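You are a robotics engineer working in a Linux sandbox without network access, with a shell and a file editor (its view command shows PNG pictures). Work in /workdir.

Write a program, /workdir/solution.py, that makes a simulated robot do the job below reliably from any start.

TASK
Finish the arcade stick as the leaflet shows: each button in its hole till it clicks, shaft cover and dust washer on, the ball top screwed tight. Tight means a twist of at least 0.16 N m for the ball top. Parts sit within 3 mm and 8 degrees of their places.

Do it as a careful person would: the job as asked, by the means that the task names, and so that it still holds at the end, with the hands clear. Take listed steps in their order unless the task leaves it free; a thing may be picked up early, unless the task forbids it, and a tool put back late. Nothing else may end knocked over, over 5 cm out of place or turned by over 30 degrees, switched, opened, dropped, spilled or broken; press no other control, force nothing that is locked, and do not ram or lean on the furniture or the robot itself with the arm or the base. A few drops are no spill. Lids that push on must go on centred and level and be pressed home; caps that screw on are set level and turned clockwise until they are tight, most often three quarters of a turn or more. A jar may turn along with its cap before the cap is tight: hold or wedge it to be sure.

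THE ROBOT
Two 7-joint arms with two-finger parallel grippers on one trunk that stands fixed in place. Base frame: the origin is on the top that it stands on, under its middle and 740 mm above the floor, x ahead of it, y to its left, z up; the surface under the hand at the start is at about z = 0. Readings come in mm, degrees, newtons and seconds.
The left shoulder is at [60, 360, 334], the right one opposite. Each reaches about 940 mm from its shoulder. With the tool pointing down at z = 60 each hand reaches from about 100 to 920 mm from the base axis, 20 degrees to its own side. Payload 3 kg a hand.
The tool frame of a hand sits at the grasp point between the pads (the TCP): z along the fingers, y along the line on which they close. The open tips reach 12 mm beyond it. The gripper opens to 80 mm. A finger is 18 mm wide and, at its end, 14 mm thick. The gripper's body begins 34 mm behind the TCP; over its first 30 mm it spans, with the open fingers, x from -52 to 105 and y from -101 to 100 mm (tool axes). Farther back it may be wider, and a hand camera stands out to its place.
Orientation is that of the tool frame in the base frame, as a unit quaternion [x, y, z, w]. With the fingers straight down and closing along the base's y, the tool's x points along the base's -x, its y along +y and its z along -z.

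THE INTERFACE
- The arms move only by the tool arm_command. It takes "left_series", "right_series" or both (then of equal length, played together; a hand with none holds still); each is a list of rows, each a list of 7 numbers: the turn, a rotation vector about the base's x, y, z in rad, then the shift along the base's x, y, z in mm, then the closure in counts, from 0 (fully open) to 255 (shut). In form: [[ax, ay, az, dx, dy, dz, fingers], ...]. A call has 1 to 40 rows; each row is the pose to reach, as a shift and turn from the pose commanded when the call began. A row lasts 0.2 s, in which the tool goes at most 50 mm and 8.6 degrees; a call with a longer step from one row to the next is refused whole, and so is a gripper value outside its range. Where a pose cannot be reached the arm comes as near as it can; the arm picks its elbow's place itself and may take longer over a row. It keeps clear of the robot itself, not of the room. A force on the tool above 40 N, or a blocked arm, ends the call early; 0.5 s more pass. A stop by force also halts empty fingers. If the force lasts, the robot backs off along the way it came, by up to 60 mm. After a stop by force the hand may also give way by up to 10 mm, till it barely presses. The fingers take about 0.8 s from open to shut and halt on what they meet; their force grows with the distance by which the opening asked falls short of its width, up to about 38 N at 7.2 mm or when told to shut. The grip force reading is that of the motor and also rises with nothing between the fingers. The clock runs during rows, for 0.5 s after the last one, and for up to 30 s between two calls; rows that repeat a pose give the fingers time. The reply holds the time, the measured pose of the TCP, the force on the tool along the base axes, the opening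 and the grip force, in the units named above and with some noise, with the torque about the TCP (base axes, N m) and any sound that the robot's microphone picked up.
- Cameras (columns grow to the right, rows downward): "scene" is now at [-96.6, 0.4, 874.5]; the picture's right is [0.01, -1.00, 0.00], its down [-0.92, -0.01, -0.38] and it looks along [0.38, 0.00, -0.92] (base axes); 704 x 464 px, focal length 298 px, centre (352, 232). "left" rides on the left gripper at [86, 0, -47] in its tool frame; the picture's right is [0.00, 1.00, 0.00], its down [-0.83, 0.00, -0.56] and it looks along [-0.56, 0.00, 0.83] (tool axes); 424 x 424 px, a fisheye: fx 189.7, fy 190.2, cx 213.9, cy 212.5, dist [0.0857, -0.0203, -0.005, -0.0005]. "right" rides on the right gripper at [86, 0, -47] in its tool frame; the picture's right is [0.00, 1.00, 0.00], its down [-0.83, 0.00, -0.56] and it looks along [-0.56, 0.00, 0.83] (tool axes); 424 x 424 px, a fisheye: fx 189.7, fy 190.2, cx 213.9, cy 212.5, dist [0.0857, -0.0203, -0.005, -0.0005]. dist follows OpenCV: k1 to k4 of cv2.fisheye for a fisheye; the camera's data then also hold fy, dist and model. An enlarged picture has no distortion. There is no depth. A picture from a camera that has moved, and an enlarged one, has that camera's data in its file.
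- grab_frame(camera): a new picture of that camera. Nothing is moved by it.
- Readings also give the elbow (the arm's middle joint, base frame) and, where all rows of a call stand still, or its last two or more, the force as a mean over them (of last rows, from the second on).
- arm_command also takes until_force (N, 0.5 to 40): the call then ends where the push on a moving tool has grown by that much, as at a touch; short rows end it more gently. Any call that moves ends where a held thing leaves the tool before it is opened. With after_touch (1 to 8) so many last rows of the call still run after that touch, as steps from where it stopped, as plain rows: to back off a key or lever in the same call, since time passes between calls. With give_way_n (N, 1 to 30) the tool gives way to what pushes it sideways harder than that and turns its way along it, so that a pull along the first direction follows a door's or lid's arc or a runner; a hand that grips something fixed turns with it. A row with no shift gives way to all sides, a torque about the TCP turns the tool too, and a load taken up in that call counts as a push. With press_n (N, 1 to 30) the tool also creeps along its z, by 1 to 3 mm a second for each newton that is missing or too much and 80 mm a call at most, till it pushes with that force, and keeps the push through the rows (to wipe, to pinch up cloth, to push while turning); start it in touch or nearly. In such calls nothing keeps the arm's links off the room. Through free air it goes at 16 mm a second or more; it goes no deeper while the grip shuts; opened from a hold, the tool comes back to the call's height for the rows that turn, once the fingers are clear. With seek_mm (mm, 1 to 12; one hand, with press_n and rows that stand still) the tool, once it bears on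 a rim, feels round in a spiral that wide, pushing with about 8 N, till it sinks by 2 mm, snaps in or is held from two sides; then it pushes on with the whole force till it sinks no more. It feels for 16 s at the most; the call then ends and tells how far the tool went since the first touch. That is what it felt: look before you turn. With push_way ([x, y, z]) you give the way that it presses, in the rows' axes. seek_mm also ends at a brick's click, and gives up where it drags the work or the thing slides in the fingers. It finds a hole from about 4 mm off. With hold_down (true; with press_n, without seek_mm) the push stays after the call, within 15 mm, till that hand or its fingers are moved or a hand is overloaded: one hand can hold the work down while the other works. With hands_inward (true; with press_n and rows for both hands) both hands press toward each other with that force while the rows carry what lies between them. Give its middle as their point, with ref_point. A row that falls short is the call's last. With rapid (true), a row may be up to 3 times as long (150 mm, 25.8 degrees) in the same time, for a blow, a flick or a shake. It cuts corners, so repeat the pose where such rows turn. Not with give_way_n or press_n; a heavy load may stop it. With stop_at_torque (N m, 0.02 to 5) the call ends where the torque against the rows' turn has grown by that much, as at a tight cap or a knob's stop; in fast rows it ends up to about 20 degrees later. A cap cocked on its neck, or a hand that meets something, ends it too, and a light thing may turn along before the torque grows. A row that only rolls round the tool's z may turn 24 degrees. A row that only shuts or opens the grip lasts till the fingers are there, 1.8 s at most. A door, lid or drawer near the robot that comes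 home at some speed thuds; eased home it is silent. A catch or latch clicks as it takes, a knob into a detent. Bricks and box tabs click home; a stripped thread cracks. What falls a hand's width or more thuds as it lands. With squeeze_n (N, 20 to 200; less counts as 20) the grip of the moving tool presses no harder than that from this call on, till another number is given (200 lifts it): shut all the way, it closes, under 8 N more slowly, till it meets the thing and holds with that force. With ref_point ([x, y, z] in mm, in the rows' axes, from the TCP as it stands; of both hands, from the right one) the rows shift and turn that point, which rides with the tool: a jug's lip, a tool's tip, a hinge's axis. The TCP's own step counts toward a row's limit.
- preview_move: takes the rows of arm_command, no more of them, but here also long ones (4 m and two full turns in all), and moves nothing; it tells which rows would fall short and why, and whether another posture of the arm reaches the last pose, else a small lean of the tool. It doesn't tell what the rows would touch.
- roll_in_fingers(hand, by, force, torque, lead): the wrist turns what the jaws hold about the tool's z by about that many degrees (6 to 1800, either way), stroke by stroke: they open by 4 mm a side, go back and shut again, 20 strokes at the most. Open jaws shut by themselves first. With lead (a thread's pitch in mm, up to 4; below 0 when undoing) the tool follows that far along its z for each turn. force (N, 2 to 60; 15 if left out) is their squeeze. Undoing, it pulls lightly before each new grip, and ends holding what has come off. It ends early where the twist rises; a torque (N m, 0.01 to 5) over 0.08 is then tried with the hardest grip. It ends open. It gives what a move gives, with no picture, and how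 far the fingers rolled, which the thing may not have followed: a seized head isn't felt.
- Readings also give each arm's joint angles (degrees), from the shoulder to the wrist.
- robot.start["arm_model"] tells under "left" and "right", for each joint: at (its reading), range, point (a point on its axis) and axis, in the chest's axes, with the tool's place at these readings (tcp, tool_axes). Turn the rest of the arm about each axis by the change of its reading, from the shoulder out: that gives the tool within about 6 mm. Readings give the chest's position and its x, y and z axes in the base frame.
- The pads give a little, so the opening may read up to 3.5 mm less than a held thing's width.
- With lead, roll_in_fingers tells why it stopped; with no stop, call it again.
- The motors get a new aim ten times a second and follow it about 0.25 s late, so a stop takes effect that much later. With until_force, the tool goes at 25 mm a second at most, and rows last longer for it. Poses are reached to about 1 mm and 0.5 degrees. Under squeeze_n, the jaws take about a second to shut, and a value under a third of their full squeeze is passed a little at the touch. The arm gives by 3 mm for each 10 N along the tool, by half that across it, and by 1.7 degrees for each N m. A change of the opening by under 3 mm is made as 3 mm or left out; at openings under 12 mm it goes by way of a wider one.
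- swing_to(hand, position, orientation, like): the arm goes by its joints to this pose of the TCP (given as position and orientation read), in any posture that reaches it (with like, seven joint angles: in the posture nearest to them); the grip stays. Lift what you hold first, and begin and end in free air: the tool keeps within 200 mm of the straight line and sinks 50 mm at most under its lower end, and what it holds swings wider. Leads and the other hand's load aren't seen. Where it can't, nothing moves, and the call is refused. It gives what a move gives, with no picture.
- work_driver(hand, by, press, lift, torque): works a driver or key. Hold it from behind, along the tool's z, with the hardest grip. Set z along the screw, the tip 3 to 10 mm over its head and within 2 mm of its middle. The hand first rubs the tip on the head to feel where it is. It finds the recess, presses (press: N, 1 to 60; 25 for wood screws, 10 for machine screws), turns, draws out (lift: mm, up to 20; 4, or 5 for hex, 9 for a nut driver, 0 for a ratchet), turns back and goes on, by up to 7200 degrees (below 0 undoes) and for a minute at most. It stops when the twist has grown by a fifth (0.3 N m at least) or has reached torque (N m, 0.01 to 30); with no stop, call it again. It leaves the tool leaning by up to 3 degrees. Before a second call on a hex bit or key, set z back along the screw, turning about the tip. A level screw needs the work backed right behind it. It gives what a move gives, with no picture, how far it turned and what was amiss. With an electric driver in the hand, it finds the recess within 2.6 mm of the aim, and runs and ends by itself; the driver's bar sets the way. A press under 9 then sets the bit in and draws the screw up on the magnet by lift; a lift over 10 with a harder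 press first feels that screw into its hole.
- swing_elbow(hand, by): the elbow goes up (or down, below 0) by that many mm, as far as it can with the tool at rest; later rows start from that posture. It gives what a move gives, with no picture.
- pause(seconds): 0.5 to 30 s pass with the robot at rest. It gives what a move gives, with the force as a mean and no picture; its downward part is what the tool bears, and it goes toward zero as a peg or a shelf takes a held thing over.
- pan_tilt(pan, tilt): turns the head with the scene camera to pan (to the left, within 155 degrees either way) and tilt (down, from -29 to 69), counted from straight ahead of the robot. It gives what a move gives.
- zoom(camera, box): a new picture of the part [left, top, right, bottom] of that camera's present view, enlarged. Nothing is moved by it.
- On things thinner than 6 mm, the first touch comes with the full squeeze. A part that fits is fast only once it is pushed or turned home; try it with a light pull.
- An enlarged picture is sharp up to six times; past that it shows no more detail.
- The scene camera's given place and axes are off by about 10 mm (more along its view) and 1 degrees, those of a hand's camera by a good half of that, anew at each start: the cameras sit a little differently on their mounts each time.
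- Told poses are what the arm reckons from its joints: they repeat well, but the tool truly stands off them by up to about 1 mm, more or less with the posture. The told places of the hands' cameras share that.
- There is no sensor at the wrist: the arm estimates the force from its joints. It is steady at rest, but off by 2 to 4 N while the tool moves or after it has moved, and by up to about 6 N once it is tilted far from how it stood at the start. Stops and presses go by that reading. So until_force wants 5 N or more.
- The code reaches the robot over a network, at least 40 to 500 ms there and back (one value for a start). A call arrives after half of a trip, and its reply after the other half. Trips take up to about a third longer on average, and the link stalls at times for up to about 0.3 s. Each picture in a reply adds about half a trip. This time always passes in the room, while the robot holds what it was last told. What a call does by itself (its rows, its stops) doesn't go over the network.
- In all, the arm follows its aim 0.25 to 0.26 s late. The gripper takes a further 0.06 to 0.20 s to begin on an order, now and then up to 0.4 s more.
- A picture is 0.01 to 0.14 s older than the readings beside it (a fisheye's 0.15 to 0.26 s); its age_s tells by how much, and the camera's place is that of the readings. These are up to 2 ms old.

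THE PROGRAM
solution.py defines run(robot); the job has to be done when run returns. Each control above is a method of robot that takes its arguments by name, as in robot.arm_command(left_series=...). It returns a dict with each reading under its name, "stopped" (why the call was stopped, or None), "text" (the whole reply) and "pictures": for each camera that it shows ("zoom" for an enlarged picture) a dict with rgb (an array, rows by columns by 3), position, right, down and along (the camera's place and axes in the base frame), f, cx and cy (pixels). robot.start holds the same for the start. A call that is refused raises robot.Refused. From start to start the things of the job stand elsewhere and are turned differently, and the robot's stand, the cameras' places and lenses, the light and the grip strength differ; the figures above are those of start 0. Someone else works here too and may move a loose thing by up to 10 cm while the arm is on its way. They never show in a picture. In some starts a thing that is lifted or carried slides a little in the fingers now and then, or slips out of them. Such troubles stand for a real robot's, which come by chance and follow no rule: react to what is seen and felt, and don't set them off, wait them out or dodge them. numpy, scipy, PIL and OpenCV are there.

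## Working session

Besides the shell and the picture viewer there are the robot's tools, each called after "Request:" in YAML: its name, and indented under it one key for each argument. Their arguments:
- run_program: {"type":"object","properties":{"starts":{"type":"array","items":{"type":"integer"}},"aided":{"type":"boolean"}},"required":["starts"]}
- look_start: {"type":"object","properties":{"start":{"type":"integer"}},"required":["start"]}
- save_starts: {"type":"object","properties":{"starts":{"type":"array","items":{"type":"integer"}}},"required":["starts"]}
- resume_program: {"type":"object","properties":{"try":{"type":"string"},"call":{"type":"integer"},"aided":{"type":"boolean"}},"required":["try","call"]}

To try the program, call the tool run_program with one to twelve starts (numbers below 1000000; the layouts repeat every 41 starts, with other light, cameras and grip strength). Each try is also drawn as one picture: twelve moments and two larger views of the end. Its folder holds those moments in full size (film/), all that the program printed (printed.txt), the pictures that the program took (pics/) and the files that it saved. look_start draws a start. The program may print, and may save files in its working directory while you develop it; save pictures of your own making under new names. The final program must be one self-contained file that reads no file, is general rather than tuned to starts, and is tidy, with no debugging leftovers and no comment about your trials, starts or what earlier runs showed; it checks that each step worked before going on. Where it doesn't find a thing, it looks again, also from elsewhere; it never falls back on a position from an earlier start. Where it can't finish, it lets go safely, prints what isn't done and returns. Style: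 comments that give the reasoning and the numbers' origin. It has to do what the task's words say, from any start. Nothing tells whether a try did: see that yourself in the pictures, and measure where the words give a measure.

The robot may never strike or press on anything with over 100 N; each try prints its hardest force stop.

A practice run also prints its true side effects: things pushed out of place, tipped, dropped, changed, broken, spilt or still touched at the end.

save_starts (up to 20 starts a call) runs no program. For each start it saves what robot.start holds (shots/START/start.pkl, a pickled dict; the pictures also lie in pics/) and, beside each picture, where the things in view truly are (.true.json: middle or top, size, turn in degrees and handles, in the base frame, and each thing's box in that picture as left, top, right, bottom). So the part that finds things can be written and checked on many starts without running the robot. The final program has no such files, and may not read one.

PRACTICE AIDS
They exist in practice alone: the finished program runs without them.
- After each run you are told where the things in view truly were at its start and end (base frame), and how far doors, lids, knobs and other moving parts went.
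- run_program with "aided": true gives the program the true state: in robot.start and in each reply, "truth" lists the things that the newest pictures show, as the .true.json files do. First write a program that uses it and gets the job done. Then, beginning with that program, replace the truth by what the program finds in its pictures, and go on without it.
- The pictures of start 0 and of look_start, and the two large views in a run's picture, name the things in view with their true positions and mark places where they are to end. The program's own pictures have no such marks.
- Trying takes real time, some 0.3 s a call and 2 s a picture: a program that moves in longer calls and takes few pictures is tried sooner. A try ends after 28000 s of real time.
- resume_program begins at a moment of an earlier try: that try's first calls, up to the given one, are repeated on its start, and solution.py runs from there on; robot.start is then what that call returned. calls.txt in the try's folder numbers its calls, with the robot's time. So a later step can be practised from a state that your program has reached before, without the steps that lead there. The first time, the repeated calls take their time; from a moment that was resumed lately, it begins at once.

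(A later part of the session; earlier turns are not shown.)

```bash
cd /workdir; grep -h "until_force': 30" runs/021_start*/log.txt | sed 's/ [a-z]* joints allow[^|]*//; s/{.until_force.: 30}//' | cut -c1-190; grep -h SEATED runs/021_start*/log.txt | cut -c1-80; ls runs/021_start0/v2*.jpg | head -8
```

```text
  [55] 116.2s arm r 10  at [342.3, -101.9, 74.3] f [-5.0, 0.3, 5.5] tz -0.01 w 0.0
  [61] 123.8s arm r 12  at [341.4, -101.1, 73.4] f [-4.1, 2.0, -0.2] tz 0.02 w 0.0| heard: snap | stopped in row 12 (right hand): the force on the tool passed its limit at 40 N (the readings
  [86] 168.5s arm l 10  at [344.1, -64.0, 74.1] f [0.0, 2.2, 7.3] tz 0.04 w 0.0
  [111] 214.0s arm r 11  at [331.7, -27.1, 74.2] f [-4.1, -1.0, 10.5] tz -0.09 w 0.0
  [117] 221.8s arm r 12  at [331.5, -26.8, 74.0] f [-1.8, -2.7, 11.5] tz -0.02 w 0.0
  [142] 269.9s arm l 10  at [302.7, -102.1, 74.2] f [1.1, 1.0, 7.7] tz 0.06 w 0.0
  [167] 320.7s arm l 10  at [305.0, -63.5, 74.2] f [1.2, 0.7, 5.9] tz 0.02 w 0.0
  [192] 370.4s arm l 10  at [292.7, -23.5, 74.0] f [1.0, 0.4, 7.4] tz -0.05 w 0.0
  [219] 426.2s arm r 10  at [378.6, 6.7, 74.3] f [-2.9, -0.5, 5.3] tz 0.0 w 0.0
  [55] 118.2s arm r 11  at [291.8, -101.7, 74.2] f [-1.7, -2.0, 8.0] tz 0.08 w 0.0
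  [61] 125.8s arm r 11  at [291.5, -101.2, 73.1] f [-0.8, -0.5, 0.9] tz 0.2 w 0.0| heard: snap | stopped in row 10 (right hand): the force on the tool passed its limit at 40 N (the readings 
  [86] 173.1s arm r 11  at [294.3, -64.5, 74.1] f [-0.9, -0.4, 6.7] tz 0.1 w 0.0
  [219] 335.6s arm r 10  at [282.5, -27.2, 74.2] f [-1.8, -1.2, 5.1] tz -0.04 w 0.0
  [54] 121.9s arm l 10  at [292.4, -50.4, 74.2] f [-1.9, -0.9, 6.5] tz 0.18 w 0.0
  [60] 129.8s arm l 11  at [292.2, -51.1, 74.3] f [-0.8, 4.1, 13.4] tz 0.36 w 0.0
  [66] 138.2s arm l 14  at [292.2, -50.2, 73.0] f [1.6, 3.0, 12.5] tz 0.21 w 0.0| heard: snap
  [99] 191.5s arm r 10  at [294.0, -14.0, 74.2] f [-2.2, -1.6, 7.2] tz 0.11 w 0.0
  [124] 239.8s arm l 10  at [281.6, 22.6, 74.0] f [0.6, -1.2, 9.4] tz 0.21 w 0.0
  [149] 289.1s arm l 10  at [253.2, -52.6, 74.4] f [0.7, 2.2, 7.7] tz 0.2 w 0.0
  [177] 342.1s arm l 10  at [255.2, -12.6, 74.3] f [0.8, 0.9, 8.0] tz 0.23 w 0.0
  [204] 396.1s arm r 11  at [243.1, 27.6, 74.3] f [-1.0, -2.9, 8.0] tz 0.1 w 0.0
  [248] 495.2s arm l 10  at [328.5, 56.4, 74.2] f [-0.2, 2.0, 8.3] tz 0.29 w 0.0
  [254] 503.4s arm l 12  at [328.5, 56.6, 73.1] f [-2.5, 2.1, 13.1] tz 0.25 w 0.0| heard: snap
  [60] 122.7s arm l 10  at [369.7, 63.1, 74.2] f [0.6, 2.0, 5.1] tz 0.21 w 0.0
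  [86] 171.9s arm r 10  at [333.2, 61.3, 74.3] f [-0.4, -2.8, 5.2] tz 0.05 w 0.0
  [92] 179.7s arm r 11  at [333.3, 61.3, 74.1] f [-1.7, -5.1, 11.2] tz -0.01 w 0.0
  [98] 187.9s arm r 14  at [332.8, 61.4, 74.1] f [-3.1, -5.5, 15.9] tz 0.09 w 0.0
  [162] 310.8s arm r 10  at [332.8, 60.9, 74.3] f [-1.7, -3.2, 7.5] tz 0.16 w 0.0
  [168] 318.8s arm r 12  at [332.8, 60.8, 74.2] f [-2.3, -6.0, 11.2] tz 0.15 w 0.0
  [174] 326.7s arm r 13  at [333.1, 60.7, 73.2] f [-4.0, -6.1, 14.8] tz -0.01 w 0.0| heard: snap
  [206] 383.6s arm l 10  at [297.4, 43.5, 74.5] f [-0.1, -0.7, 6.3] tz 0.16 w 0.0
  [239] 452.5s arm l 10  at [375.9, 24.8, 74.3] f [-0.8, 0.2, 4.4] tz 0.18 w 0.0
  [245] 460.5s arm l 12  at [374.7, 24.3, 74.2] f [-3.2, 3.8, 11.4] tz -0.02 w 0.0
  [251] 468.5s arm l 13  at [375.0, 23.9, 73.4] f [-3.2, 0.4, 13.1] tz 0.24 w 0.0| heard: snap
  [279] 518.7s arm r 10  at [336.0, 21.7, 74.2] f [-1.2, -1.3, 5.6] tz 0.09 w 0.0
  [317] 583.0s arm l 10  at [300.3, 4.1, 74.2] f [-0.6, 0.2, 8.0] tz 0.11 w 0.0
  [378] 720.2s arm l 10  at [258.3, 83.3, 74.2] f [-0.7, 0.7, 5.0] tz 0.24 w 0.0
SEATED red button 1.91 off [-0.14 -0.88 -1.4 ] true tilt 0
SEATED red button -0.0 off [-0.26 -1.03 -0.4 ] true tilt 0
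SEATED yellow button 0.69 off [-0.56 -0.06 -1.4 ] true tilt 0
SEATED blue button 1.63 off [-0.45 -0.14 -1.4 ] true tilt 0
SEATED blue button 0.97 off [-0.31 -0.23 -1.4 ] true tilt 0
SEATED blue button 0.72 off [-0.24 -0.21 -1.4 ] true tilt 0
SEATED red button -0.48 off [-0.18 -0.51 -1.4 ] true tilt 0
SEATED green button 0.21 off [ 0.43 -0.27 -1.4 ] true tilt 0
SEATED red button 1.23 off [-0.39 -1.13 -1.4 ] true tilt 0
SEATED red button -0.13 off [-0.7  -1.13 -0.4 ] true tilt 0
SEATED yellow button 0.9 off [-0.27 -1.09 -1.4 ] true tilt 0
SEATED blue button 0.68 off [ 0.27 -0.28 -1.4 ] true tilt 0
SEATED red button 1.32 off [-0.03  0.63 -1.4 ] true tilt 0
SEATED red button 1.36 off [-0.12  0.51 -1.4 ] true tilt 0
SEATED red button -0.34 off [-0.29  0.7  -0.4 ] true tilt 0
SEATED yellow button 0.7 off [-0.11 -0.42 -1.4 ] true tilt 0
SEATED blue button 1.04 off [-0.38 -0.29 -1.4 ] true tilt 0
SEATED blue button 1.04 off [-0.15 -0.31 -1.4 ] true tilt 0
SEATED red button 0.04 off [ 0.16 -0.74 -1.4 ] true tilt 0
SEATED green button 0.44 off [-0.55 -0.54 -1.4 ] true tilt 0
SEATED orange button 1.93 off [ 0.3  0.  -1.4] true tilt 0
SEATED orange button -0.39 off [ 0.29 -0.2  -0.4 ] true tilt 0
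SEATED shaft cover -0.8 off [-0.32 -0.27 -0.  ] true tilt 0
SEATED dust washer -0.06 off [-0.98 -0.15  0.5 ] true tilt 0
SEATED red button 0.9 off [-0.27 -0.44 -1.4 ] true tilt 0
SEATED yellow button 1.23 off [-0.24 -0.01 -1.4 ] true tilt 0
SEATED yellow button 1.37 off [-0.32  0.06 -1.4 ] true tilt 0
SEATED yellow button 1.37 off [-0.07  0.05 -1.4 ] true tilt 0
SEATED yellow button 1.3 off [-0.4  -0.19 -1.4 ] true tilt 0
SEATED yellow button 1.36 off [-0.34 -0.09 -1.4 ] true tilt 0
SEATED yellow button -0.13 off [-0.39 -0.12 -0.4 ] true tilt 0
SEATED blue button 0.96 off [-0.17 -0.22 -1.4 ] true tilt 0
SEATED blue button 1.68 off [-0.27 -1.31 -1.4 ] true tilt 0
SEATED blue button 1.29 off [ 0.05 -1.4  -1.4 ] true tilt 0
SEATED blue button -0.37 off [ 0.2  -1.24 -0.4 ] true tilt 0
SEATED red button 0.75 off [ 0.76  0.59 -1.4 ] true tilt 0
SEATED green button 0.29 off [ 1.25 -0.64 -1.4 ] true tilt 0
SEATED orange button -0.05 off [ 1.29 -1.48 -1.4 ] true tilt 0
SEATED shaft cover -0.35 off [ 0.4  -0.56  0.  ] true tilt 0
SEATED dust washer 0.2 off [0.24 0.96 0.5 ] true tilt 0
runs/021_start0/v202.jpg
runs/021_start0/v210.jpg
runs/021_start0/v211.jpg
runs/021_start0/v221.jpg
runs/021_start0/v230.jpg
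runs/021_start0/v233.jpg
runs/021_start0/v244.jpg
runs/021_start0/v277.jpg
```

```bash
cd /workdir; awk '/STEP 9/{p=1} p' runs/021_start6/log.txt | sed 's/ [a-z]* joints allow[^|]*//' | cut -c1-250 | head -90
```

```text
=== STEP 9 ball top
  [301] preview r every row is in reach
  [302] 607.8s arm r 37  at [329.8, -659.9, 399.6] f [1.6, -1.1, -0.9] tz 0.0 w 46.1
  [303] zoom {'camera': 'scene'}
SURVEY red(419,214) sha(428,406) board [293.64 282.66  -0.  ]
LOCATE [419.17 214.21  14.5 ] 1.11 alone 1.0 (0, 10.0)
  [304] preview r every row is in reach
CHOOSE right [413.7  214.21  22.14] yaw 0 pitch -18.0 cost 73.8 best 4.8 crowd 0.0 way [399, 399, 135, 135, 80]
  [305] 619.7s arm r 36  at [403.1, 214.0, 80.2] f [-0.8, 0.0, 1.1] tz 0.07 w 46.1
  [306] zoom {'camera': 'right'}
SOCKET (array([-0.02,  0.04, -1.  ]), 177.2) off [ 0.91 -1.55 -0.44] true tilt 175
EXAMINE ball top spot off [-1.83  0.21 -1.5 ] true tilt 175 | found ball top [421.91 212.45  15.56] tilt 0.0 off [ 0.91 -1.55 -0.44] true tilt 175 [('red', 0, 0.41), ('bal', 0, 0.84), ('ora', 0, 0.33)]
  [307] preview r every row is in reach
CHOOSE right [416.42 212.47  22.15] yaw 0 pitch -18.0 cost 419.3 best 331.7 crowd 0.0 way [135, 135, 80]
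  [308] 625.2s arm r 8  at [416.0, 212.6, 47.4] f [-0.8, -1.0, 1.7] tz 0.08 w 46.1
  [309] 627.9s arm r 10 {'until_force': 8} at [416.9, 212.6, 22.5] f [-0.7, -0.6, 1.0] tz 0.11 w 46.1
  [310] 629.5s arm r 1 {'squeeze_n': 200} at [416.1, 212.5, 22.4] f [0.2, 0.0, 0.5] tz 0.08 w 32.5
  [311] 631.7s arm r 8  at [405.3, 212.4, 80.5] f [-0.7, 0.1, -0.5] tz 0.06 w 32.5
  [312] preview r right hand would fall short: row 4, 5, 6 (row 4: joint 6 at its end (1 is at the shoulder); short by 41.0 mm and 12.0 degrees; another posture of the 
  [313] preview r right hand would fall short: row 4, 5, 6 (row 4: joint 6 at its end (1 is at the shoulder); short by 41.0 mm and 12.0 degrees; another posture of the 
  [314] preview r right hand would fall short: row 4, 5, 6 (row 4: joint 6 at its end (1 is at the shoulder); short by 42.0 mm and 13.0 degrees; another posture of the 
  [315] preview r right hand would fall short: row 4, 5, 6 (row 4: joint 6 at its end (1 is at the shoulder); short by 42.0 mm and 13.0 degrees; another posture of the 
!!! Setback: the ball cannot be shown to the other hand
  [316] 633.6s arm l 1  at [330.1, 659.3, 399.9] f [-2.0, -0.4, -0.8] tz 0.14 w 22.0
  [317] 634.5s arm r 1  at [405.4, 212.3, 80.4] f [-0.8, 0.1, -0.6] tz 0.08 w 32.5
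  [318] preview r every row is in reach
CHOOSE right [ 324.67 -244.75   24.81] yaw -15 pitch 57.0 cost 423.7 best 405.7 crowd 0.0 way [135, 135, 54]
  [319] 640.4s arm r 21  at [325.4, -244.2, 55.0] f [-1.7, 0.2, -2.9] tz -0.12 w 32.5
  [320] 642.3s arm r 6 {'until_force': 8} at [324.9, -245.2, 32.4] f [-0.5, -1.2, -1.9] tz -0.13 w 32.5
  [321] 644.4s arm r 7 {'until_force': 6} at [324.2, -244.5, 24.0] f [-0.3, -1.9, -1.8] tz -0.09 w 32.5
  [322] 645.4s arm r 1  at [324.3, -244.6, 23.9] f [-0.8, -1.6, -1.2] tz -0.07 w 42.3
  [323] 647.5s arm r 7  at [324.2, -244.3, 84.5] f [-0.3, -1.2, -4.9] tz -0.33 w 42.3
=== STEP 9 ball top
  [324] preview r every row is in reach
  [325] 652.6s arm r 20  at [329.9, -660.4, 399.4] f [-0.9, 0.6, -1.2] tz -0.2 w 42.3
  [326] zoom {'camera': 'scene'}
SURVEY red(326,-246) sha(428,406) board [293.64 282.66  -0.  ]
LOCATE [ 325.59 -246.08   14.5 ] 1.15 alone 1.0 (0, 10.0)
  [327] preview l every row is in reach
CHOOSE left [ 321.82 -244.85   26.05] yaw -198 pitch 57.0 cost 88.6 best 81.4 crowd 0.0 way [399, 399, 135, 135, 70]
  [328] 664.5s arm l 40  at [377.4, -235.4, 135.7] f [0.7, -1.2, 3.0] tz 0.29 w 44.9
  [329] 666.7s arm l 8  at [293.8, -236.0, 70.6] f [1.8, 0.1, 1.2] tz 0.17 w 44.9
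  [330] zoom {'camera': 'left'}
EXAMINE ball top spot off [ 4.59 -1.08 -1.5 ] true tilt 95 | found red button [ 321.45 -243.85   14.56] tilt 0.1 off [  29.45 -192.85  -32.44] true tilt 0 [('red', 0, 0.84), ('bal', 0, 0.81), ('ora', 0, 0.2)]
!!! Setback: no ball top is at [ 326. -246.]
  [331] 668.5s arm l 1  at [293.9, -235.9, 70.6] f [1.7, 0.1, 1.1] tz 0.16 w 44.9
  [332] 669.4s arm r 1  at [330.1, -660.4, 399.4] f [-1.1, 0.2, -0.7] tz -0.13 w 42.3
=== STEP 9 ball top
  [333] preview l every row is in reach
  [334] 678.7s arm l 40  at [420.2, 650.6, 396.8] f [1.0, -0.3, -1.0] tz 0.07 w 44.9
  [335] 681.0s arm l 8  at [330.3, 660.1, 399.6] f [0.9, -1.6, -0.3] tz 0.09 w 44.9
  [336] zoom {'camera': 'scene'}
SURVEY red(326,-246) board [293.64 282.66  -0.  ]
  [337] preview l every row is in reach
CHOOSE left [480.   0. 300.] yaw -180 pitch 0.0 cost 0.0 best 0.0 crowd 0.0 way [399, 300, 300]
  [338] 690.2s arm l 34  at [479.5, 0.3, 300.4] f [1.6, 0.7, 2.5] tz 0.15 w 80.0
  [339] zoom {'camera': 'left'}
  [340] preview l every row is in reach
CHOOSE left [480. 280. 300.] yaw -135 pitch 0.0 cost 4.5 best 4.5 crowd 0.0 way [300, 300, 300]
  [341] 694.7s arm l 14  at [479.7, 279.7, 299.8] f [-0.5, 0.0, 0.4] tz 0.04 w 80.0
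  [342] zoom {'camera': 'left'}
  [343] preview l every row is in reach
  [344] 701.8s arm l 28  at [330.3, 659.8, 399.9] f [-0.1, -1.2, -0.2] tz 0.07 w 80.0
  [345] preview r every row is in reach
CHOOSE right [ 480. -280.  300.] yaw 135 pitch 0.0 cost 4.5 best 4.5 crowd 0.0 way [399, 300, 300]
  [346] 708.3s arm r 28  at [479.9, -279.5, 300.3] f [-0.8, -1.3, -0.5] tz 0.01 w 80.0
  [347] zoom {'camera': 'right'}
  [348] preview r every row is in reach
  [349] 715.3s arm r 28  at [330.3, -660.1, 400.2] f [-0.2, 0.9, -1.8] tz -0.07 w 80.0
  [350] preview l every row is in reach
CHOOSE left [240.   0. 300.] yaw -180 pitch 0.0 cost 0.0 best 0.0 crowd 0.0 way [399, 399, 300, 300, 300]
  [351] 724.2s arm l 40  at [255.5, 1.3, 300.0] f [2.2, -2.2, 1.1] tz 0.09 w 80.0
  [352] 725.7s arm l 4  at [240.7, 0.5, 300.2] f [0.9, 1.3, 1.5] tz 0.18 w 80.0
  [353] zoom {'camera': 'left'}
  [354] preview l every row is in reach
  [355] 735.2s arm l 40  at [344.3, 659.8, 399.6] f [0.7, -0.8, -0.4] tz 0.04 w 80.0
  [356] 736.6s arm l 4  at [329.1, 659.7, 399.7] f [1.9, -1.2, 0.1] tz 0.08 w 80.0
  [357] preview r right hand would fall short: row 10, 11, 12 (row 10: the arm would meet the other arm; short by 11.0 mm and 0.0 degrees; no clear posture reaches the 
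  [358] preview r right hand would fall short: row 10, 11, 12 (row 10: the arm would meet the other arm; short by 11.0 mm and 0.0 degrees; no clear posture reaches the 
  [359] preview r right hand would fall short: row 10, 11, 12 (row 10: the arm would meet the other arm; short by 11.0 mm and 0.0 degrees; no clear posture reaches the 
  [360] preview r right hand would fall short: row 9, 10, 11 (row 9: the arm would meet the other arm; short by 10.0 mm and 0.0 degrees; no clear posture reaches the la
  [361] preview r right hand would fall short: row 9, 10, 11 (row 9: the arm would meet the other arm; short by 10.0 mm and 0.0 degrees; no clear posture reaches the la
  [362] preview r right hand would fall short: row 9, 10, 11 (row 9: the arm would meet the other arm; short by 10.0 mm and 0.0 degrees; no clear posture reaches the la
  [363] preview r right hand would fall short: row 7, 8, 9 (row 7: the arm would meet the other arm; short by 59.0 mm and 0.0 degrees; no clear posture reaches the last
  [364] preview r right hand would fall short: row 7, 8, 9 (row 7: the arm would meet the other arm; short by 59.0 mm and 0.0 degrees; no clear posture reaches the last
  [365] preview r right hand would fall short: row 7, 8, 9 (row 7: the arm would meet the other arm; short by 59.0 mm and 0.0 degrees; no clear posture reaches the last
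  [366] preview r right hand would fall short: row 12, 13, 14 (row 12: the arm would meet the other arm; short by 42.0 mm and 0.0 degrees; no clear posture reaches the 
  [367] preview r right hand would fall short: row 12, 13, 14 (row 12: the arm would meet the other arm; short by 42.0 mm and 0.0 degrees; no clear posture reaches the 
  [368] preview r right hand would fall short: row 12, 13, 14 (row 12: the arm would meet the other arm; short by 42.0 mm and 0.0 degrees; no clear posture reaches the 
  [369] preview r right hand would fall short: row 13, 14, 15 (row 13: the arm would meet the other arm; short by 59.0 mm and 0.0 degrees; no clear posture reaches the 
```

```bash
cd /workdir; awk '/STEP 2/{p=1} p' runs/021_start17/log.txt | sed 's/ [a-z]* joints allow[^|]*//' | grep -v preview | cut -c1-215 | head -48
```

```text
=== STEP 2 blue button
  [91] 182.5s arm r 32  at [329.7, -659.6, 400.1] f [1.4, -0.8, -0.6] tz 0.02 w 0.0
  [92] zoom {'camera': 'scene'}
SURVEY red(151,-211) red(305,-316) red(414,26) gre(416,-154) blu(84,-167) blu(378,-359) dus(333,224) sha(356,269) sha(426,477) sha(428,351) board [333.08 224.12  -0.  ]
LOCATE [  84.46 -166.63   14.5 ] 1.26 alone 1.0 (0, 10.0)
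CHOOSE left [  89.08 -163.96   29.25] yaw 30 pitch 12.0 cost 63.4 best 8.5 crowd 0.0 way [400, 400, 135, 135, 88]
  [113] 197.7s arm l 40  at [94.8, -159.8, 100.6] f [1.5, -0.8, -0.2] tz 0.11 w 42.9
  [114] 198.7s arm l 2  at [94.9, -160.0, 88.8] f [1.6, 1.1, 1.0] tz 0.2 w 42.9
  [115] zoom {'camera': 'left'}
EXAMINE blue button spot off [ 1.46 -1.63  0.5 ] true tilt 0 | found blue button [  83.63 -164.82   14.03] tilt 1.6 off [0.63 0.18 0.03] true tilt 0 [('blu', 0, 0.85)]
CHOOSE left [  88.55 -163.58   28.99] yaw -165 pitch -9.0 cost 64.7 best 4.8 crowd 0.0 way [135, 135, 135, 135, 88]
  [134] 212.4s arm l 40  at [420.4, -162.2, 135.2] f [1.6, 1.7, 0.6] tz -0.01 w 42.9
  [135] 216.2s arm l 16  at [93.5, -162.0, 88.2] f [1.9, 0.8, -0.8] tz 0.08 w 42.9
  [136] zoom {'camera': 'left'}
EXAMINE blue button spot off [ 1.46 -1.63  0.5 ] true tilt 0 | found blue button [  83.56 -164.37   14.2 ] tilt 0.5 off [0.56 0.63 0.2 ] true tilt 0 [('blu', 0, 0.83)]
CHOOSE left [  84.06 -164.25   29.98] yaw 15 pitch 12.0 cost 37.5 best 0.9 crowd 0.0 way [135, 135, 135, 135, 89]
  [146] 227.8s arm l 40  at [420.2, -162.6, 134.9] f [2.0, 1.8, -0.2] tz 0.21 w 42.9
  [147] 231.3s arm l 14  at [91.9, -162.3, 89.5] f [1.9, 0.5, 0.6] tz 0.13 w 42.9
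  [148] zoom {'camera': 'left'}
EXAMINE blue button spot off [ 1.46 -1.63  0.5 ] true tilt 0 | found blue button [  83.64 -164.75   14.  ] tilt 1.6 off [0.64 0.25 0.  ] true tilt 0 [('blu', 0, 0.86)]
CHOOSE left [  88.52 -163.47   28.97] yaw -165 pitch -9.0 cost 63.7 best 4.3 crowd 0.0 way [135, 135, 135, 135, 88]
  [168] 244.9s arm l 40  at [419.8, -162.4, 134.9] f [2.4, 1.3, 0.2] tz -0.01 w 42.9
  [169] 248.4s arm l 14  at [93.6, -162.4, 88.0] f [2.4, 0.1, 1.7] tz 0.23 w 42.9
  [170] zoom {'camera': 'left'}
EXAMINE blue button spot off [ 1.46 -1.63  0.5 ] true tilt 0 | found blue button [  83.62 -164.34   14.22] tilt 0.6 off [0.62 0.66 0.22] true tilt 0 [('blu', 0, 0.84)]
CHOOSE left [  84.12 -164.21   30.  ] yaw 15 pitch 12.0 cost 37.4 best 0.8 crowd 0.0 way [135, 135, 135, 135, 89]
  [180] 259.9s arm l 40  at [419.7, -162.5, 135.3] f [0.3, 1.3, 0.3] tz 0.13 w 42.9
  [181] 263.3s arm l 14  at [91.0, -162.2, 89.8] f [3.2, 1.0, -0.1] tz 0.16 w 42.9
  [182] zoom {'camera': 'left'}
EXAMINE blue button spot off [ 1.46 -1.63  0.5 ] true tilt 0 | found blue button [  83.45 -164.95   14.03] tilt 1.6 off [0.45 0.05 0.03] true tilt 0 [('blu', 0, 0.86)]
!!! Setback: the views of the blue button disagree
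  [183] 264.6s arm l 1  at [91.1, -162.1, 89.9] f [3.2, 0.9, -0.1] tz 0.16 w 42.9
  [184] 265.4s arm r 1  at [330.0, -659.6, 400.1] f [0.4, -0.6, -0.5] tz -0.08 w 0.0
=== STEP 2 blue button
  [186] 274.4s arm l 40  at [329.6, 659.7, 399.6] f [2.2, 1.2, -0.9] tz 0.07 w 42.9
  [187] 275.4s arm l 2  at [329.7, 659.7, 399.7] f [2.2, 1.3, -0.9] tz 0.07 w 42.9
  [188] zoom {'camera': 'scene'}
SURVEY red(151,-211) red(305,-316) red(414,26) gre(416,-154) blu(84,-167) blu(378,-359) dus(333,224) sha(356,269) dus(419,471) sha(428,351) board [333.07 224.06  -0.  ]
LOCATE [ 378.38 -359.4    14.5 ] 1.23 alone 1.0 (0, 10.0)
CHOOSE right [ 378.82 -359.4    30.28] yaw 0 pitch 12.0 cost 12.7 best 12.7 crowd 0.0 way [400, 135, 89]
  [190] 281.3s arm r 17  at [385.7, -359.4, 89.8] f [1.0, -0.2, 0.0] tz 0.0 w 42.5
  [191] zoom {'camera': 'right'}
EXAMINE blue button spot off [ 2.38 -1.4   0.5 ] true tilt 0 | found blue button [ 376.   -358.25   14.06] tilt 1.4 off [-0.   -0.25  0.06] true tilt 0 [('blu', 0, 0.82)]
CHOOSE right [ 376.13 -358.23   29.8 ] yaw 0 pitch 9.0 cost 12.5 best 12.5 crowd 0.0 way [135, 135, 89]
  [193] 284.9s arm r 8  at [376.4, -358.5, 54.1] f [-0.4, -1.3, 1.0] tz -0.04 w 42.5
  [194] 287.6s arm r 10 {'until_force': 8} at [375.4, -358.3, 30.1] f [-0.1, -1.1, -0.6] tz -0.13 w 42.5
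  [195] 288.8s arm r 1 {'squeeze_n': 200} at [375.4, -358.3, 30.0] f [-0.1, -1.2, -0.8] tz -0.14 w 0.0
!!! Setback: the blue button is not between the fingers
```

```bash
cd /workdir; grep -B3 "no blue button is at\|a move was stopped\|no ball top is at" runs/021_start9/log.txt | sed 's/ [a-z]* joints allow[^|]*//' | cut -c1-300;  awk '/STEP 9/{p=1} p' runs/021_start9/log.txt | sed 's/ [a-z]* joints allow[^|]*//' | cut -c1-215 | head -24
```

```text
  [214] 403.8s arm l 39  at [240.0, -237.8, 90.4] f [1.4, -0.5, -0.7] tz 0.12 w 42.2
  [215] zoom {'camera': 'left'}
EXAMINE blue button spot off [-35.19 -49.49   0.5 ] true tilt 0 | found blue button [ 248.93 -236.71   15.95] tilt 84.9 off [-26.07 -48.71   1.95] true tilt 0 [('blu', 0, 0.07)]
!!! Setback: no blue button is at [ 240. -237.]
--
  [333] preview r every row is in reach
CHOOSE right [ 349.52 -207.91   30.58] yaw 180 pitch -29.3 cost 5.4 best 4.4 crowd 0.0 way [135, 135, 60]
  [334] 623.6s arm r 19  at [350.0, -207.8, 82.3] f [-1.2, -0.2, -0.3] tz 0.03 w 0.0| stopped in row 17 (right hand): the held thing left the tool; the commanded pose is now the measured one
!!! Setback: a move was stopped
--
  [451] 859.8s arm l 25  at [139.0, 232.9, 66.2] f [2.4, -1.7, 1.3] tz 0.07 w 44.9
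  [452] zoom {'camera': 'left'}
EXAMINE ball top spot off [ 1.7  -0.45 -1.5 ] true tilt 0 | found red button [108.3  250.18  14.31] tilt 0.1 off [-261.7   186.18  -33.69] true tilt 0 [('red', 0, 0.81), ('bal', 0, 0.75), ('ora', 0, 0.27)]
!!! Setback: no ball top is at [109. 251.]
--
  [745] preview l every row is in reach
CHOOSE left [574.61 503.47  18.5 ] yaw -135 pitch 0.0 cost 212.1 best 8.1 crowd 0.0 way [299, 135, 78]
  [746] 1424.4s arm l 28  at [576.6, 504.9, 127.3] f [1.5, 0.4, 1.4] tz 0.01 w 44.6| stopped in row 27 (left hand): the force on the tool passed its limit at 40 N (the readings are from after the stop); the commanded pose is now the measured one
!!! Setback: a move was stopped
=== STEP 9 ball top
  [443] preview r every row is in reach
  [444] 850.3s arm r 35  at [330.4, -660.4, 400.1] f [1.4, 1.8, -2.3] tz 0.06 w 46.1
  [445] zoom {'camera': 'scene'}
SURVEY red(109,251) dus(483,472) sha(490,392) board [340.66 243.09  -0.  ]
LOCATE [108.7  250.55  14.5 ] 0.94 alone 1.0 (0, 10.0)
  [446] preview r right hand would fall short: row 10 (row 10: the arm would meet the robot's body; short by 8.0 mm and 0.0 degrees; no clear posture reaches the last p
  [447] preview r right hand would fall short: row 10 (row 10: the arm would meet the robot's body; short by 8.0 mm and 0.0 degrees; no clear posture reaches the last p
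  [448] preview r right hand would fall short: row 10 (row 10: the arm would meet the robot's body; short by 8.0 mm and 0.0 degrees; no clear posture reaches the last p
  [449] preview r right hand would fall short: row 10 (row 10: the arm would meet the robot's body; short by 8.0 mm and 0.0 degrees; no clear posture reaches the last p
  [450] preview l every row is in reach
CHOOSE left [114.37 247.27  20.08] yaw -30 pitch 54.0 cost 167.8 best 68.9 crowd 11.3 way [400, 200, 65]
  [451] 859.8s arm l 25  at [139.0, 232.9, 66.2] f [2.4, -1.7, 1.3] tz 0.07 w 44.9
  [452] zoom {'camera': 'left'}
EXAMINE ball top spot off [ 1.7  -0.45 -1.5 ] true tilt 0 | found red button [108.3  250.18  14.31] tilt 0.1 off [-261.7   186.18  -33.69] true tilt 0 [('red', 0, 0.81), ('bal', 0, 0.75), ('ora', 0, 0.27)]
!!! Setback: no ball top is at [109. 251.]
  [453] 861.5s arm l 1  at [139.0, 232.9, 66.1] f [2.4, -1.6, 1.3] tz 0.08 w 44.9
  [454] 862.4s arm r 1  at [330.4, -660.4, 400.1] f [0.4, 1.1, -2.1] tz 0.05 w 46.1
=== STEP 9 ball top
  [455] preview l every row is in reach
  [456] 870.2s arm l 34  at [329.9, 659.7, 399.8] f [-1.0, -1.5, 0.7] tz 0.02 w 44.9
  [457] zoom {'camera': 'scene'}
SURVEY red(109,251) dus(480,346) dus(482,472) sha(489,392) board [340.66 243.09  -0.  ]
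  [458] preview l every row is in reach
```

```bash
cd /workdir; wc -l src/*.py dev/*.py; cat dev/build.sh; cat src/a_geometry.py src/b_things.py
```

```text
   130 src/a_geometry.py
   221 src/b_things.py
   193 src/c_vision.py
   230 src/d_arms.py
   213 src/e_table.py
   187 src/f_planning.py
   388 src/g_job.py
    55 dev/ba1.py
    66 dev/base.py
    16 dev/chroma.py
    27 dev/hook.py
    40 dev/lib.py
    27 dev/picio.py
    24 dev/prof.py
    22 dev/t1.py
    16 dev/t10.py
     6 dev/t2.py
    32 dev/t3.py
    17 dev/t4.py
     9 dev/t5.py
     8 dev/t6.py
    21 dev/t7.py
    12 dev/t8.py
    10 dev/t9.py
    63 dev/trace.py
    33 dev/x1.py
    19 dev/x2.py
    25 dev/x3.py
  2110 total
#!/bin/bash
# usage: build.sh [extra files...]  -> solution.py = src + extras
cd /workdir; cat src/*.py "$@" > solution.py; python3 -m py_compile solution.py && wc -l solution.py
"""Finish the arcade stick: seven buttons, shaft cover, dust washer and ball top.

The scene camera maps the table. The hand cameras, first calibrated on the holes of the case,
measure each part before it is taken, again in the fingers, and again where it was put. A part
that cannot go in as it is held is set down upright on a free spot and taken anew.
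Lengths are in mm, angles in degrees, forces in N; places are in the base frame.
"""
import copy
import heapq
from collections import namedtuple
from functools import lru_cache
from itertools import product

import cv2
import numpy as np
from scipy.spatial.transform import Rotation


class Setback(Exception):
    """A step did not go as planned; the job looks again and starts that step over."""


def expect(condition, trouble):
    if not condition:
        raise Setback(trouble)


# ------------------------------------------------------------------------------------ geometry

EX, EY, UP = np.eye(3)


def unit(v):
    return v / (np.linalg.norm(v, axis=-1, keepdims=True) + 1e-12)


def distance(a, b):
    return float(np.linalg.norm(np.subtract(a, b)))


def angle(a, b):
    return float(np.degrees(np.arccos(np.clip(unit(a) @ unit(b), -1, 1))))


def wrap(degrees):
    return (degrees + 180) % 360 - 180


def heading(v):
    return float(np.degrees(np.arctan2(v[1], v[0])))


def spin(vector):
    return cv2.Rodrigues(np.array(vector, float))[0]


def turn(axis, degrees):
    return spin(np.radians(degrees) * axis)


def axes_about(z):
    """Right-handed axes (columns) whose third is z."""
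    z = unit(z)
    x = unit(np.cross(EY if abs(z[1]) < 0.9 else EX, z))
    return np.column_stack([x, np.cross(z, x), z])


def at_height(point, z):
    return np.array([point[0], point[1], z], float)


def circle(count):
    a = np.linspace(0, 2 * np.pi, count, endpoint=False)
    return np.column_stack([np.cos(a), np.sin(a), np.zeros(count)])


def grid(*ticks):
    return np.stack(np.meshgrid(*ticks, indexing="ij"), -1).reshape(-1, len(ticks))


def disc(radius):
    """A round kernel; the radius is in pixels."""
    size = 2 * int(round(radius)) + 1
    return cv2.getStructuringElement(cv2.MORPH_ELLIPSE, (size, size))


class Body:
    """Something with a place (at) and axes of its own (the columns of axes)."""

    def __init__(self, at, axes=np.eye(3)):
        self.at, self.axes = np.array(at, float), axes

    def local(self, points):
        return (points - self.at) @ self.axes

    def world(self, points):
        return self.at + np.asarray(points) @ self.axes.T

    def placed(self, at, axes=None):
        other = copy.copy(self)
        other.at, other.axes = np.array(at, float), self.axes if axes is None else axes
        return other

    def moved(self, step):
        """Shifted by step[:3] and turned about its own place by the rotation vector step[3:]."""
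        return self.placed(self.at + step[:3], spin(step[3:]) @ self.axes)

    def seen_from(self, frame):
        return self.placed(frame.local(self.at), frame.axes.T @ self.axes)

    def carried_by(self, frame):
        return self.placed(frame.world(self.at), frame.axes @ self.axes)


class Box(Body):
    def __init__(self, x, y, z):
        spans = np.sort(np.array([x, y, z], float))
        super().__init__(spans.mean(1))
        self.half = (spans[:, 1] - spans[:, 0]) / 2

    def blocks(self, points, eye):
        """Whether it stands between each point and the eye."""
        start = self.local(points)
        way = self.local(eye) - start + 1e-9
        first, last = np.sort([(-self.half - start) / way, (self.half - start) / way], 0)
        return np.maximum(first.max(-1), 0) < np.minimum(last.min(-1), 1)

    def skin(self, spacing):
        points = grid(*[np.linspace(-h, h, int(np.ceil(2 * h / spacing)) + 1) for h in self.half])
        return self.world(points[np.isclose(np.abs(points), self.half).any(1)])


# ---------------------------------------------------------------------------------- the things

class Shape:
    """A turned shape: its outer profile as (radius, height above its middle), from the foot up.

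    grip is the height at which the pads take it, topple the tilt from which it still settles
    upright when let go (about half of its tipping angle), bore the radius of a through hole.
    """

    def __init__(self, profile, grip, topple, bore=0.):
        self.r, self.h = np.array(profile, float).T
        self.grip, self.topple, self.bore = grip, topple, bore
        self.radius, self.foot, self.top = self.r.max(), self.h[0], self.h[-1]


def button_shape(less):
    """Body, flange and domed cap; the small button is the large one with 3 mm less radius."""
    profile = [(13.3, 0), (14.75, 1.5), (14.75, 20.4), (16.5, 20.4), (16.5, 24), (15.5, 24.8),
               (12.4, 24.8), (12.4, 27.2), (11.3, 28.1), (5, 29.1)]
    return Shape([(r - less, h - 14.5) for r, h in profile], grip=7.7, topple=15)


# All sizes were measured in calibrated pictures of the parts.
LARGE, SMALL = button_shape(0), button_shape(3)
TUBE = Shape([(6.5, -13.5), (6.5, 13.5)], grip=6, topple=7, bore=4.8)
RING = Shape([(19, -1), (19, 1)], grip=0, topple=40, bore=7.2)
# The ball is a sphere of 35 mm, cut flat 15.5 mm under its middle, where its hole is.
SPHERE = Shape([(17.5 * np.cos(a), 17.5 * np.sin(a)) for a in np.linspace(-1.088, 1.56, 22)],
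               grip=0, topple=20)
SOCKET = 3.2  # the radius of that hole
SHAFT = Shape([(4.5, 0), (4.5, 28), (3, 28), (3, 37)], grip=0, topple=0)

Kind = namedtuple("Kind", "name colour shape")
RED, YELLOW, BLUE, GREEN = (Kind(f"{colour} button", colour, LARGE)
                            for colour in ("red", "yellow", "blue", "green"))
ORANGE = Kind("orange button", "orange", SMALL)
COVER = Kind("shaft cover", "white", TUBE)
WASHER = Kind("dust washer", "white", RING)
BALL = Kind("ball top", "red", SPHERE)
STICK = Kind("shaft", "white", SHAFT)

# The leaflet's steps in its order. A seat is where the part's middle ends, from the middle of
# the panel: to the right, toward the START hole, and up.
Step = namedtuple("Step", "kind seat")
STEPS = [Step(RED, (86, 22, -5.9)), Step(YELLOW, (49, 24, -5.9)), Step(BLUE, (12, 12, -5.9)),
         Step(BLUE, (86, -17, -5.9)), Step(RED, (47, -15, -5.9)), Step(GREEN, (8, -27, -5.9)),
         Step(ORANGE, (-22, 58, -5.9)),
         Step(COVER, (-78, -8, 13.5)), Step(WASHER, (-78, -8, 1)), Step(BALL, (-78, -8, 44))]
BUTTON_STEPS, (COVER_STEP, WASHER_STEP, BALL_STEP) = STEPS[:7], STEPS[7:]
PANEL = 52.5  # height of the panel over the table

# Points on the edges that a camera should see, the directions across them (outward), and the
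# colour on their inner side.
Edges = namedtuple("Edges", "points normals colour")


def ring_edges(middle, axes, radius, eye, colour):
    out = circle(40) @ axes.T
    points = middle + radius * out
    return Edges(points, unit(np.cross(np.cross(axes[:, 2], out), eye - points))
                 * np.sign((eye - middle) @ axes[:, 2]), colour)


def line_edges(start, end, normal, eye, colour):
    points = np.linspace(start, end, int(distance(start, end) / 4))
    across = unit(np.cross(end - start, eye - points))
    return Edges(points, across * np.sign(across @ normal)[:, None], colour)


class Part(Body):
    def __init__(self, kind, at, axis=UP):
        super().__init__(at, axes_about(np.asarray(axis, float)))
        self.kind, self.shape = kind, kind.shape

    @property
    def axis(self):
        return self.axes[:, 2]

    @property
    def foot(self):
        return self.at + self.shape.foot * self.axis

    @property
    def tilt(self):
        tilt = angle(self.axis, UP)
        return min(tilt, 180 - tilt) if self.shape.bore else tilt

    @property
    def depth(self):
        """How far its lowest point lies under its middle."""
        rise = self.axis[2]
        return float((self.shape.r * np.sqrt(max(0., 1 - rise ** 2)) - self.shape.h * rise).max())

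    def resting(self, level):
        return self.placed(at_height(self.at, level + self.depth))

    def skin(self):
        s = self.shape
        rings = zip(np.r_[s.r[0] / 2, s.r, s.r[-1] / 2], np.r_[s.foot, s.h, s.top])
        return self.world(np.vstack([r * circle(16) + h * UP for r, h in rings]))

    def blocks(self, points, eye):
        s, way = self.shape, unit(eye - points)
        nearest = ((self.at - points) * way).sum(1)
        # Starting 1 mm out and allowing 0.2 mm keeps an edge from hiding itself.
        steps = np.maximum(nearest + np.linspace(-1, 1, 25)[:, None] * max(s.radius, s.top), 1)
        p = self.local(points + steps[..., None] * way)
        r = np.hypot(p[..., 0], p[..., 1])
        return ((r < np.interp(p[..., 2], s.h, s.r, left=0, right=0) - 0.2) & (r > s.bore)).any(0)

    def edges(self, eye):
        """Its outline, where the surface turns away from the eye, and the mouth of its bore."""
        s, e = self.shape, self.local(eye)
        if s is SPHERE:
            sight = axes_about(eye - self.at)
            back = s.radius ** 2 / distance(eye, self.at)
            rim = ring_edges(self.at + back * sight[:, 2], sight,
                             np.sqrt(s.radius ** 2 - back ** 2), eye, self.kind.colour)
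            socket = ring_edges(self.foot, self.axes, SOCKET, eye, "dark")
            return [rim, socket] if e[2] < s.foot else [rim]
        r, h = np.r_[0, s.r, 0], np.r_[s.foot, s.h, s.top]
        lengths = np.hypot(np.diff(r), np.diff(h))
        out, up = np.diff(h) / lengths, -np.diff(r) / lengths
        around = circle(56)
        points, normals = [], []
        facing = out[:, None] * (around @ e - r[:-1, None]) + (up * (e[2] - h[:-1]))[:, None] > 0
        for k in range(1, len(lengths)):
            if up[k] * out[k - 1] - out[k] * up[k - 1] > 0:  # a convex corner
                way = around[facing[k - 1] != facing[k]]
                p = r[k] * way + h[k] * UP
                n = unit(np.cross(np.cross(UP, way), e - p))
                mean = (out[k - 1] + out[k]) * way + (up[k - 1] + up[k]) * UP
                points.append(p)
                normals.append(n * np.sign((n * mean).sum(1))[:, None])
        for k in np.flatnonzero(out > 0.3):
            cosine = (r[k] - up[k] * (e[2] - h[k]) / out[k]) / max(np.hypot(*e[:2]), 1e-6)
            for side in (-1, 1) if abs(cosine) < 1 else ():
                way = turn(UP, heading(e) + side * np.degrees(np.arccos(cosine)))[:, 0]
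                t = (np.arange(0.75, lengths[k], 1.5) / lengths[k])[:, None]
                points.append((r[k] + t * (r[k + 1] - r[k])) * way
                              + (h[k] + t * (h[k + 1] - h[k])) * UP)
                normals.append(np.tile(out[k] * way + up[k] * UP, (len(t), 1)))
        points, normals = self.world(np.vstack(points)), np.vstack(normals) @ self.axes.T
        # An edge with the part itself behind it hardly shows.
        shows = ~self.blocks(points + 0.8 * normals, 2 * points - eye)
        found = [Edges(points[shows], normals[shows], self.kind.colour)]
        if s.bore and abs(e[2]) > s.top:
            mouth = self.world(np.sign(e[2]) * s.top * UP)
            found.append(ring_edges(mouth, self.axes, s.bore, eye, "white"))
        return found


class Case(Body):
    """Its place is the middle of its panel. done lists the steps whose parts are on it."""
    HALF = np.array([132., 87.])
    STRIPE = (112., -73.4, 1.4)  # the orange line: half length, place, half width
    DISC = 12.  # radius of the black disc round the shaft

    def __init__(self, at, yaw, done):
        super().__init__(at_height(at, PANEL), turn(UP, yaw))
        self.done = done

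    def seated(self, step):
        return Part(step.kind, self.world(step.seat))

    def mouth(self, step):
        return self.world(at_height(step.seat, 0))

    def fittings(self):
        return [self.seated(step) for step in self.done] + [Part(STICK, self.mouth(COVER_STEP))]

    def block(self):
        x, y = self.HALF
        return Box((-x, x), (-y, y), (-PANEL, -1.5)).carried_by(self)

    def covers(self, point, margin=0.):
        return bool((np.abs(self.local(point)[:2]) < self.HALF + margin).all())

    def blocks(self, points, eye):
        return np.any([thing.blocks(points, eye) for thing in [self.block(), *self.fittings()]], 0)

    def edges(self, eye):
        half, v, width = self.STRIPE
        found = [line_edges(self.world([-half, v + side * width, 0]),
                            self.world([half, v + side * width, 0]),
                            side * self.axes[:, 1], eye, "bright") for side in (-1, 1)]
        for step in BUTTON_STEPS:
            if step in self.done:
                for points, normals, colour in self.seated(step).edges(eye):
                    shows = points[:, 2] > self.at[2]
                    found.append(Edges(points[shows], normals[shows], colour))
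            else:
                found.append(ring_edges(self.mouth(step) - 0.7 * UP, self.axes,
                                        step.kind.shape.r[1] + 0.3, eye, "dark"))
        if WASHER_STEP in self.done:
            return found + self.seated(WASHER_STEP).edges(eye)[:1]
        return found + [ring_edges(self.mouth(COVER_STEP), self.axes, self.DISC, eye, "dark")]


class Board(Body):
    """The wooden board with three pegs on which the washer lies; its place is the washer's peg."""
    X, Y, HEIGHT = (-26., 70.), (-28., 72.), 10.
    SEAT = 22.  # how high the washer lies
    PEGS, PEG_HEIGHT = np.array([(0., 0., 0.), (24., 47., 0.), (47., 1., 0.)]), 26.

    def corners(self):
        return self.world([(self.X[i], self.Y[j], 0) for i, j in ((0, 0), (1, 0), (1, 1), (0, 1))])

    def covers(self, point):
        x, y, _ = self.local(point)
        return self.X[0] < x < self.X[1] and self.Y[0] < y < self.Y[1]

    def edges(self, eye):
        corners = self.corners() + self.HEIGHT * UP
        return [line_edges(a, b, np.cross(b - a, UP), eye, "white")
                for a, b in zip(corners, np.roll(corners, -1, 0))]

    def blocks(self, points, eye):
        return Box(self.X, self.Y, (0, self.HEIGHT - 1)).carried_by(self).blocks(points, eye)
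```

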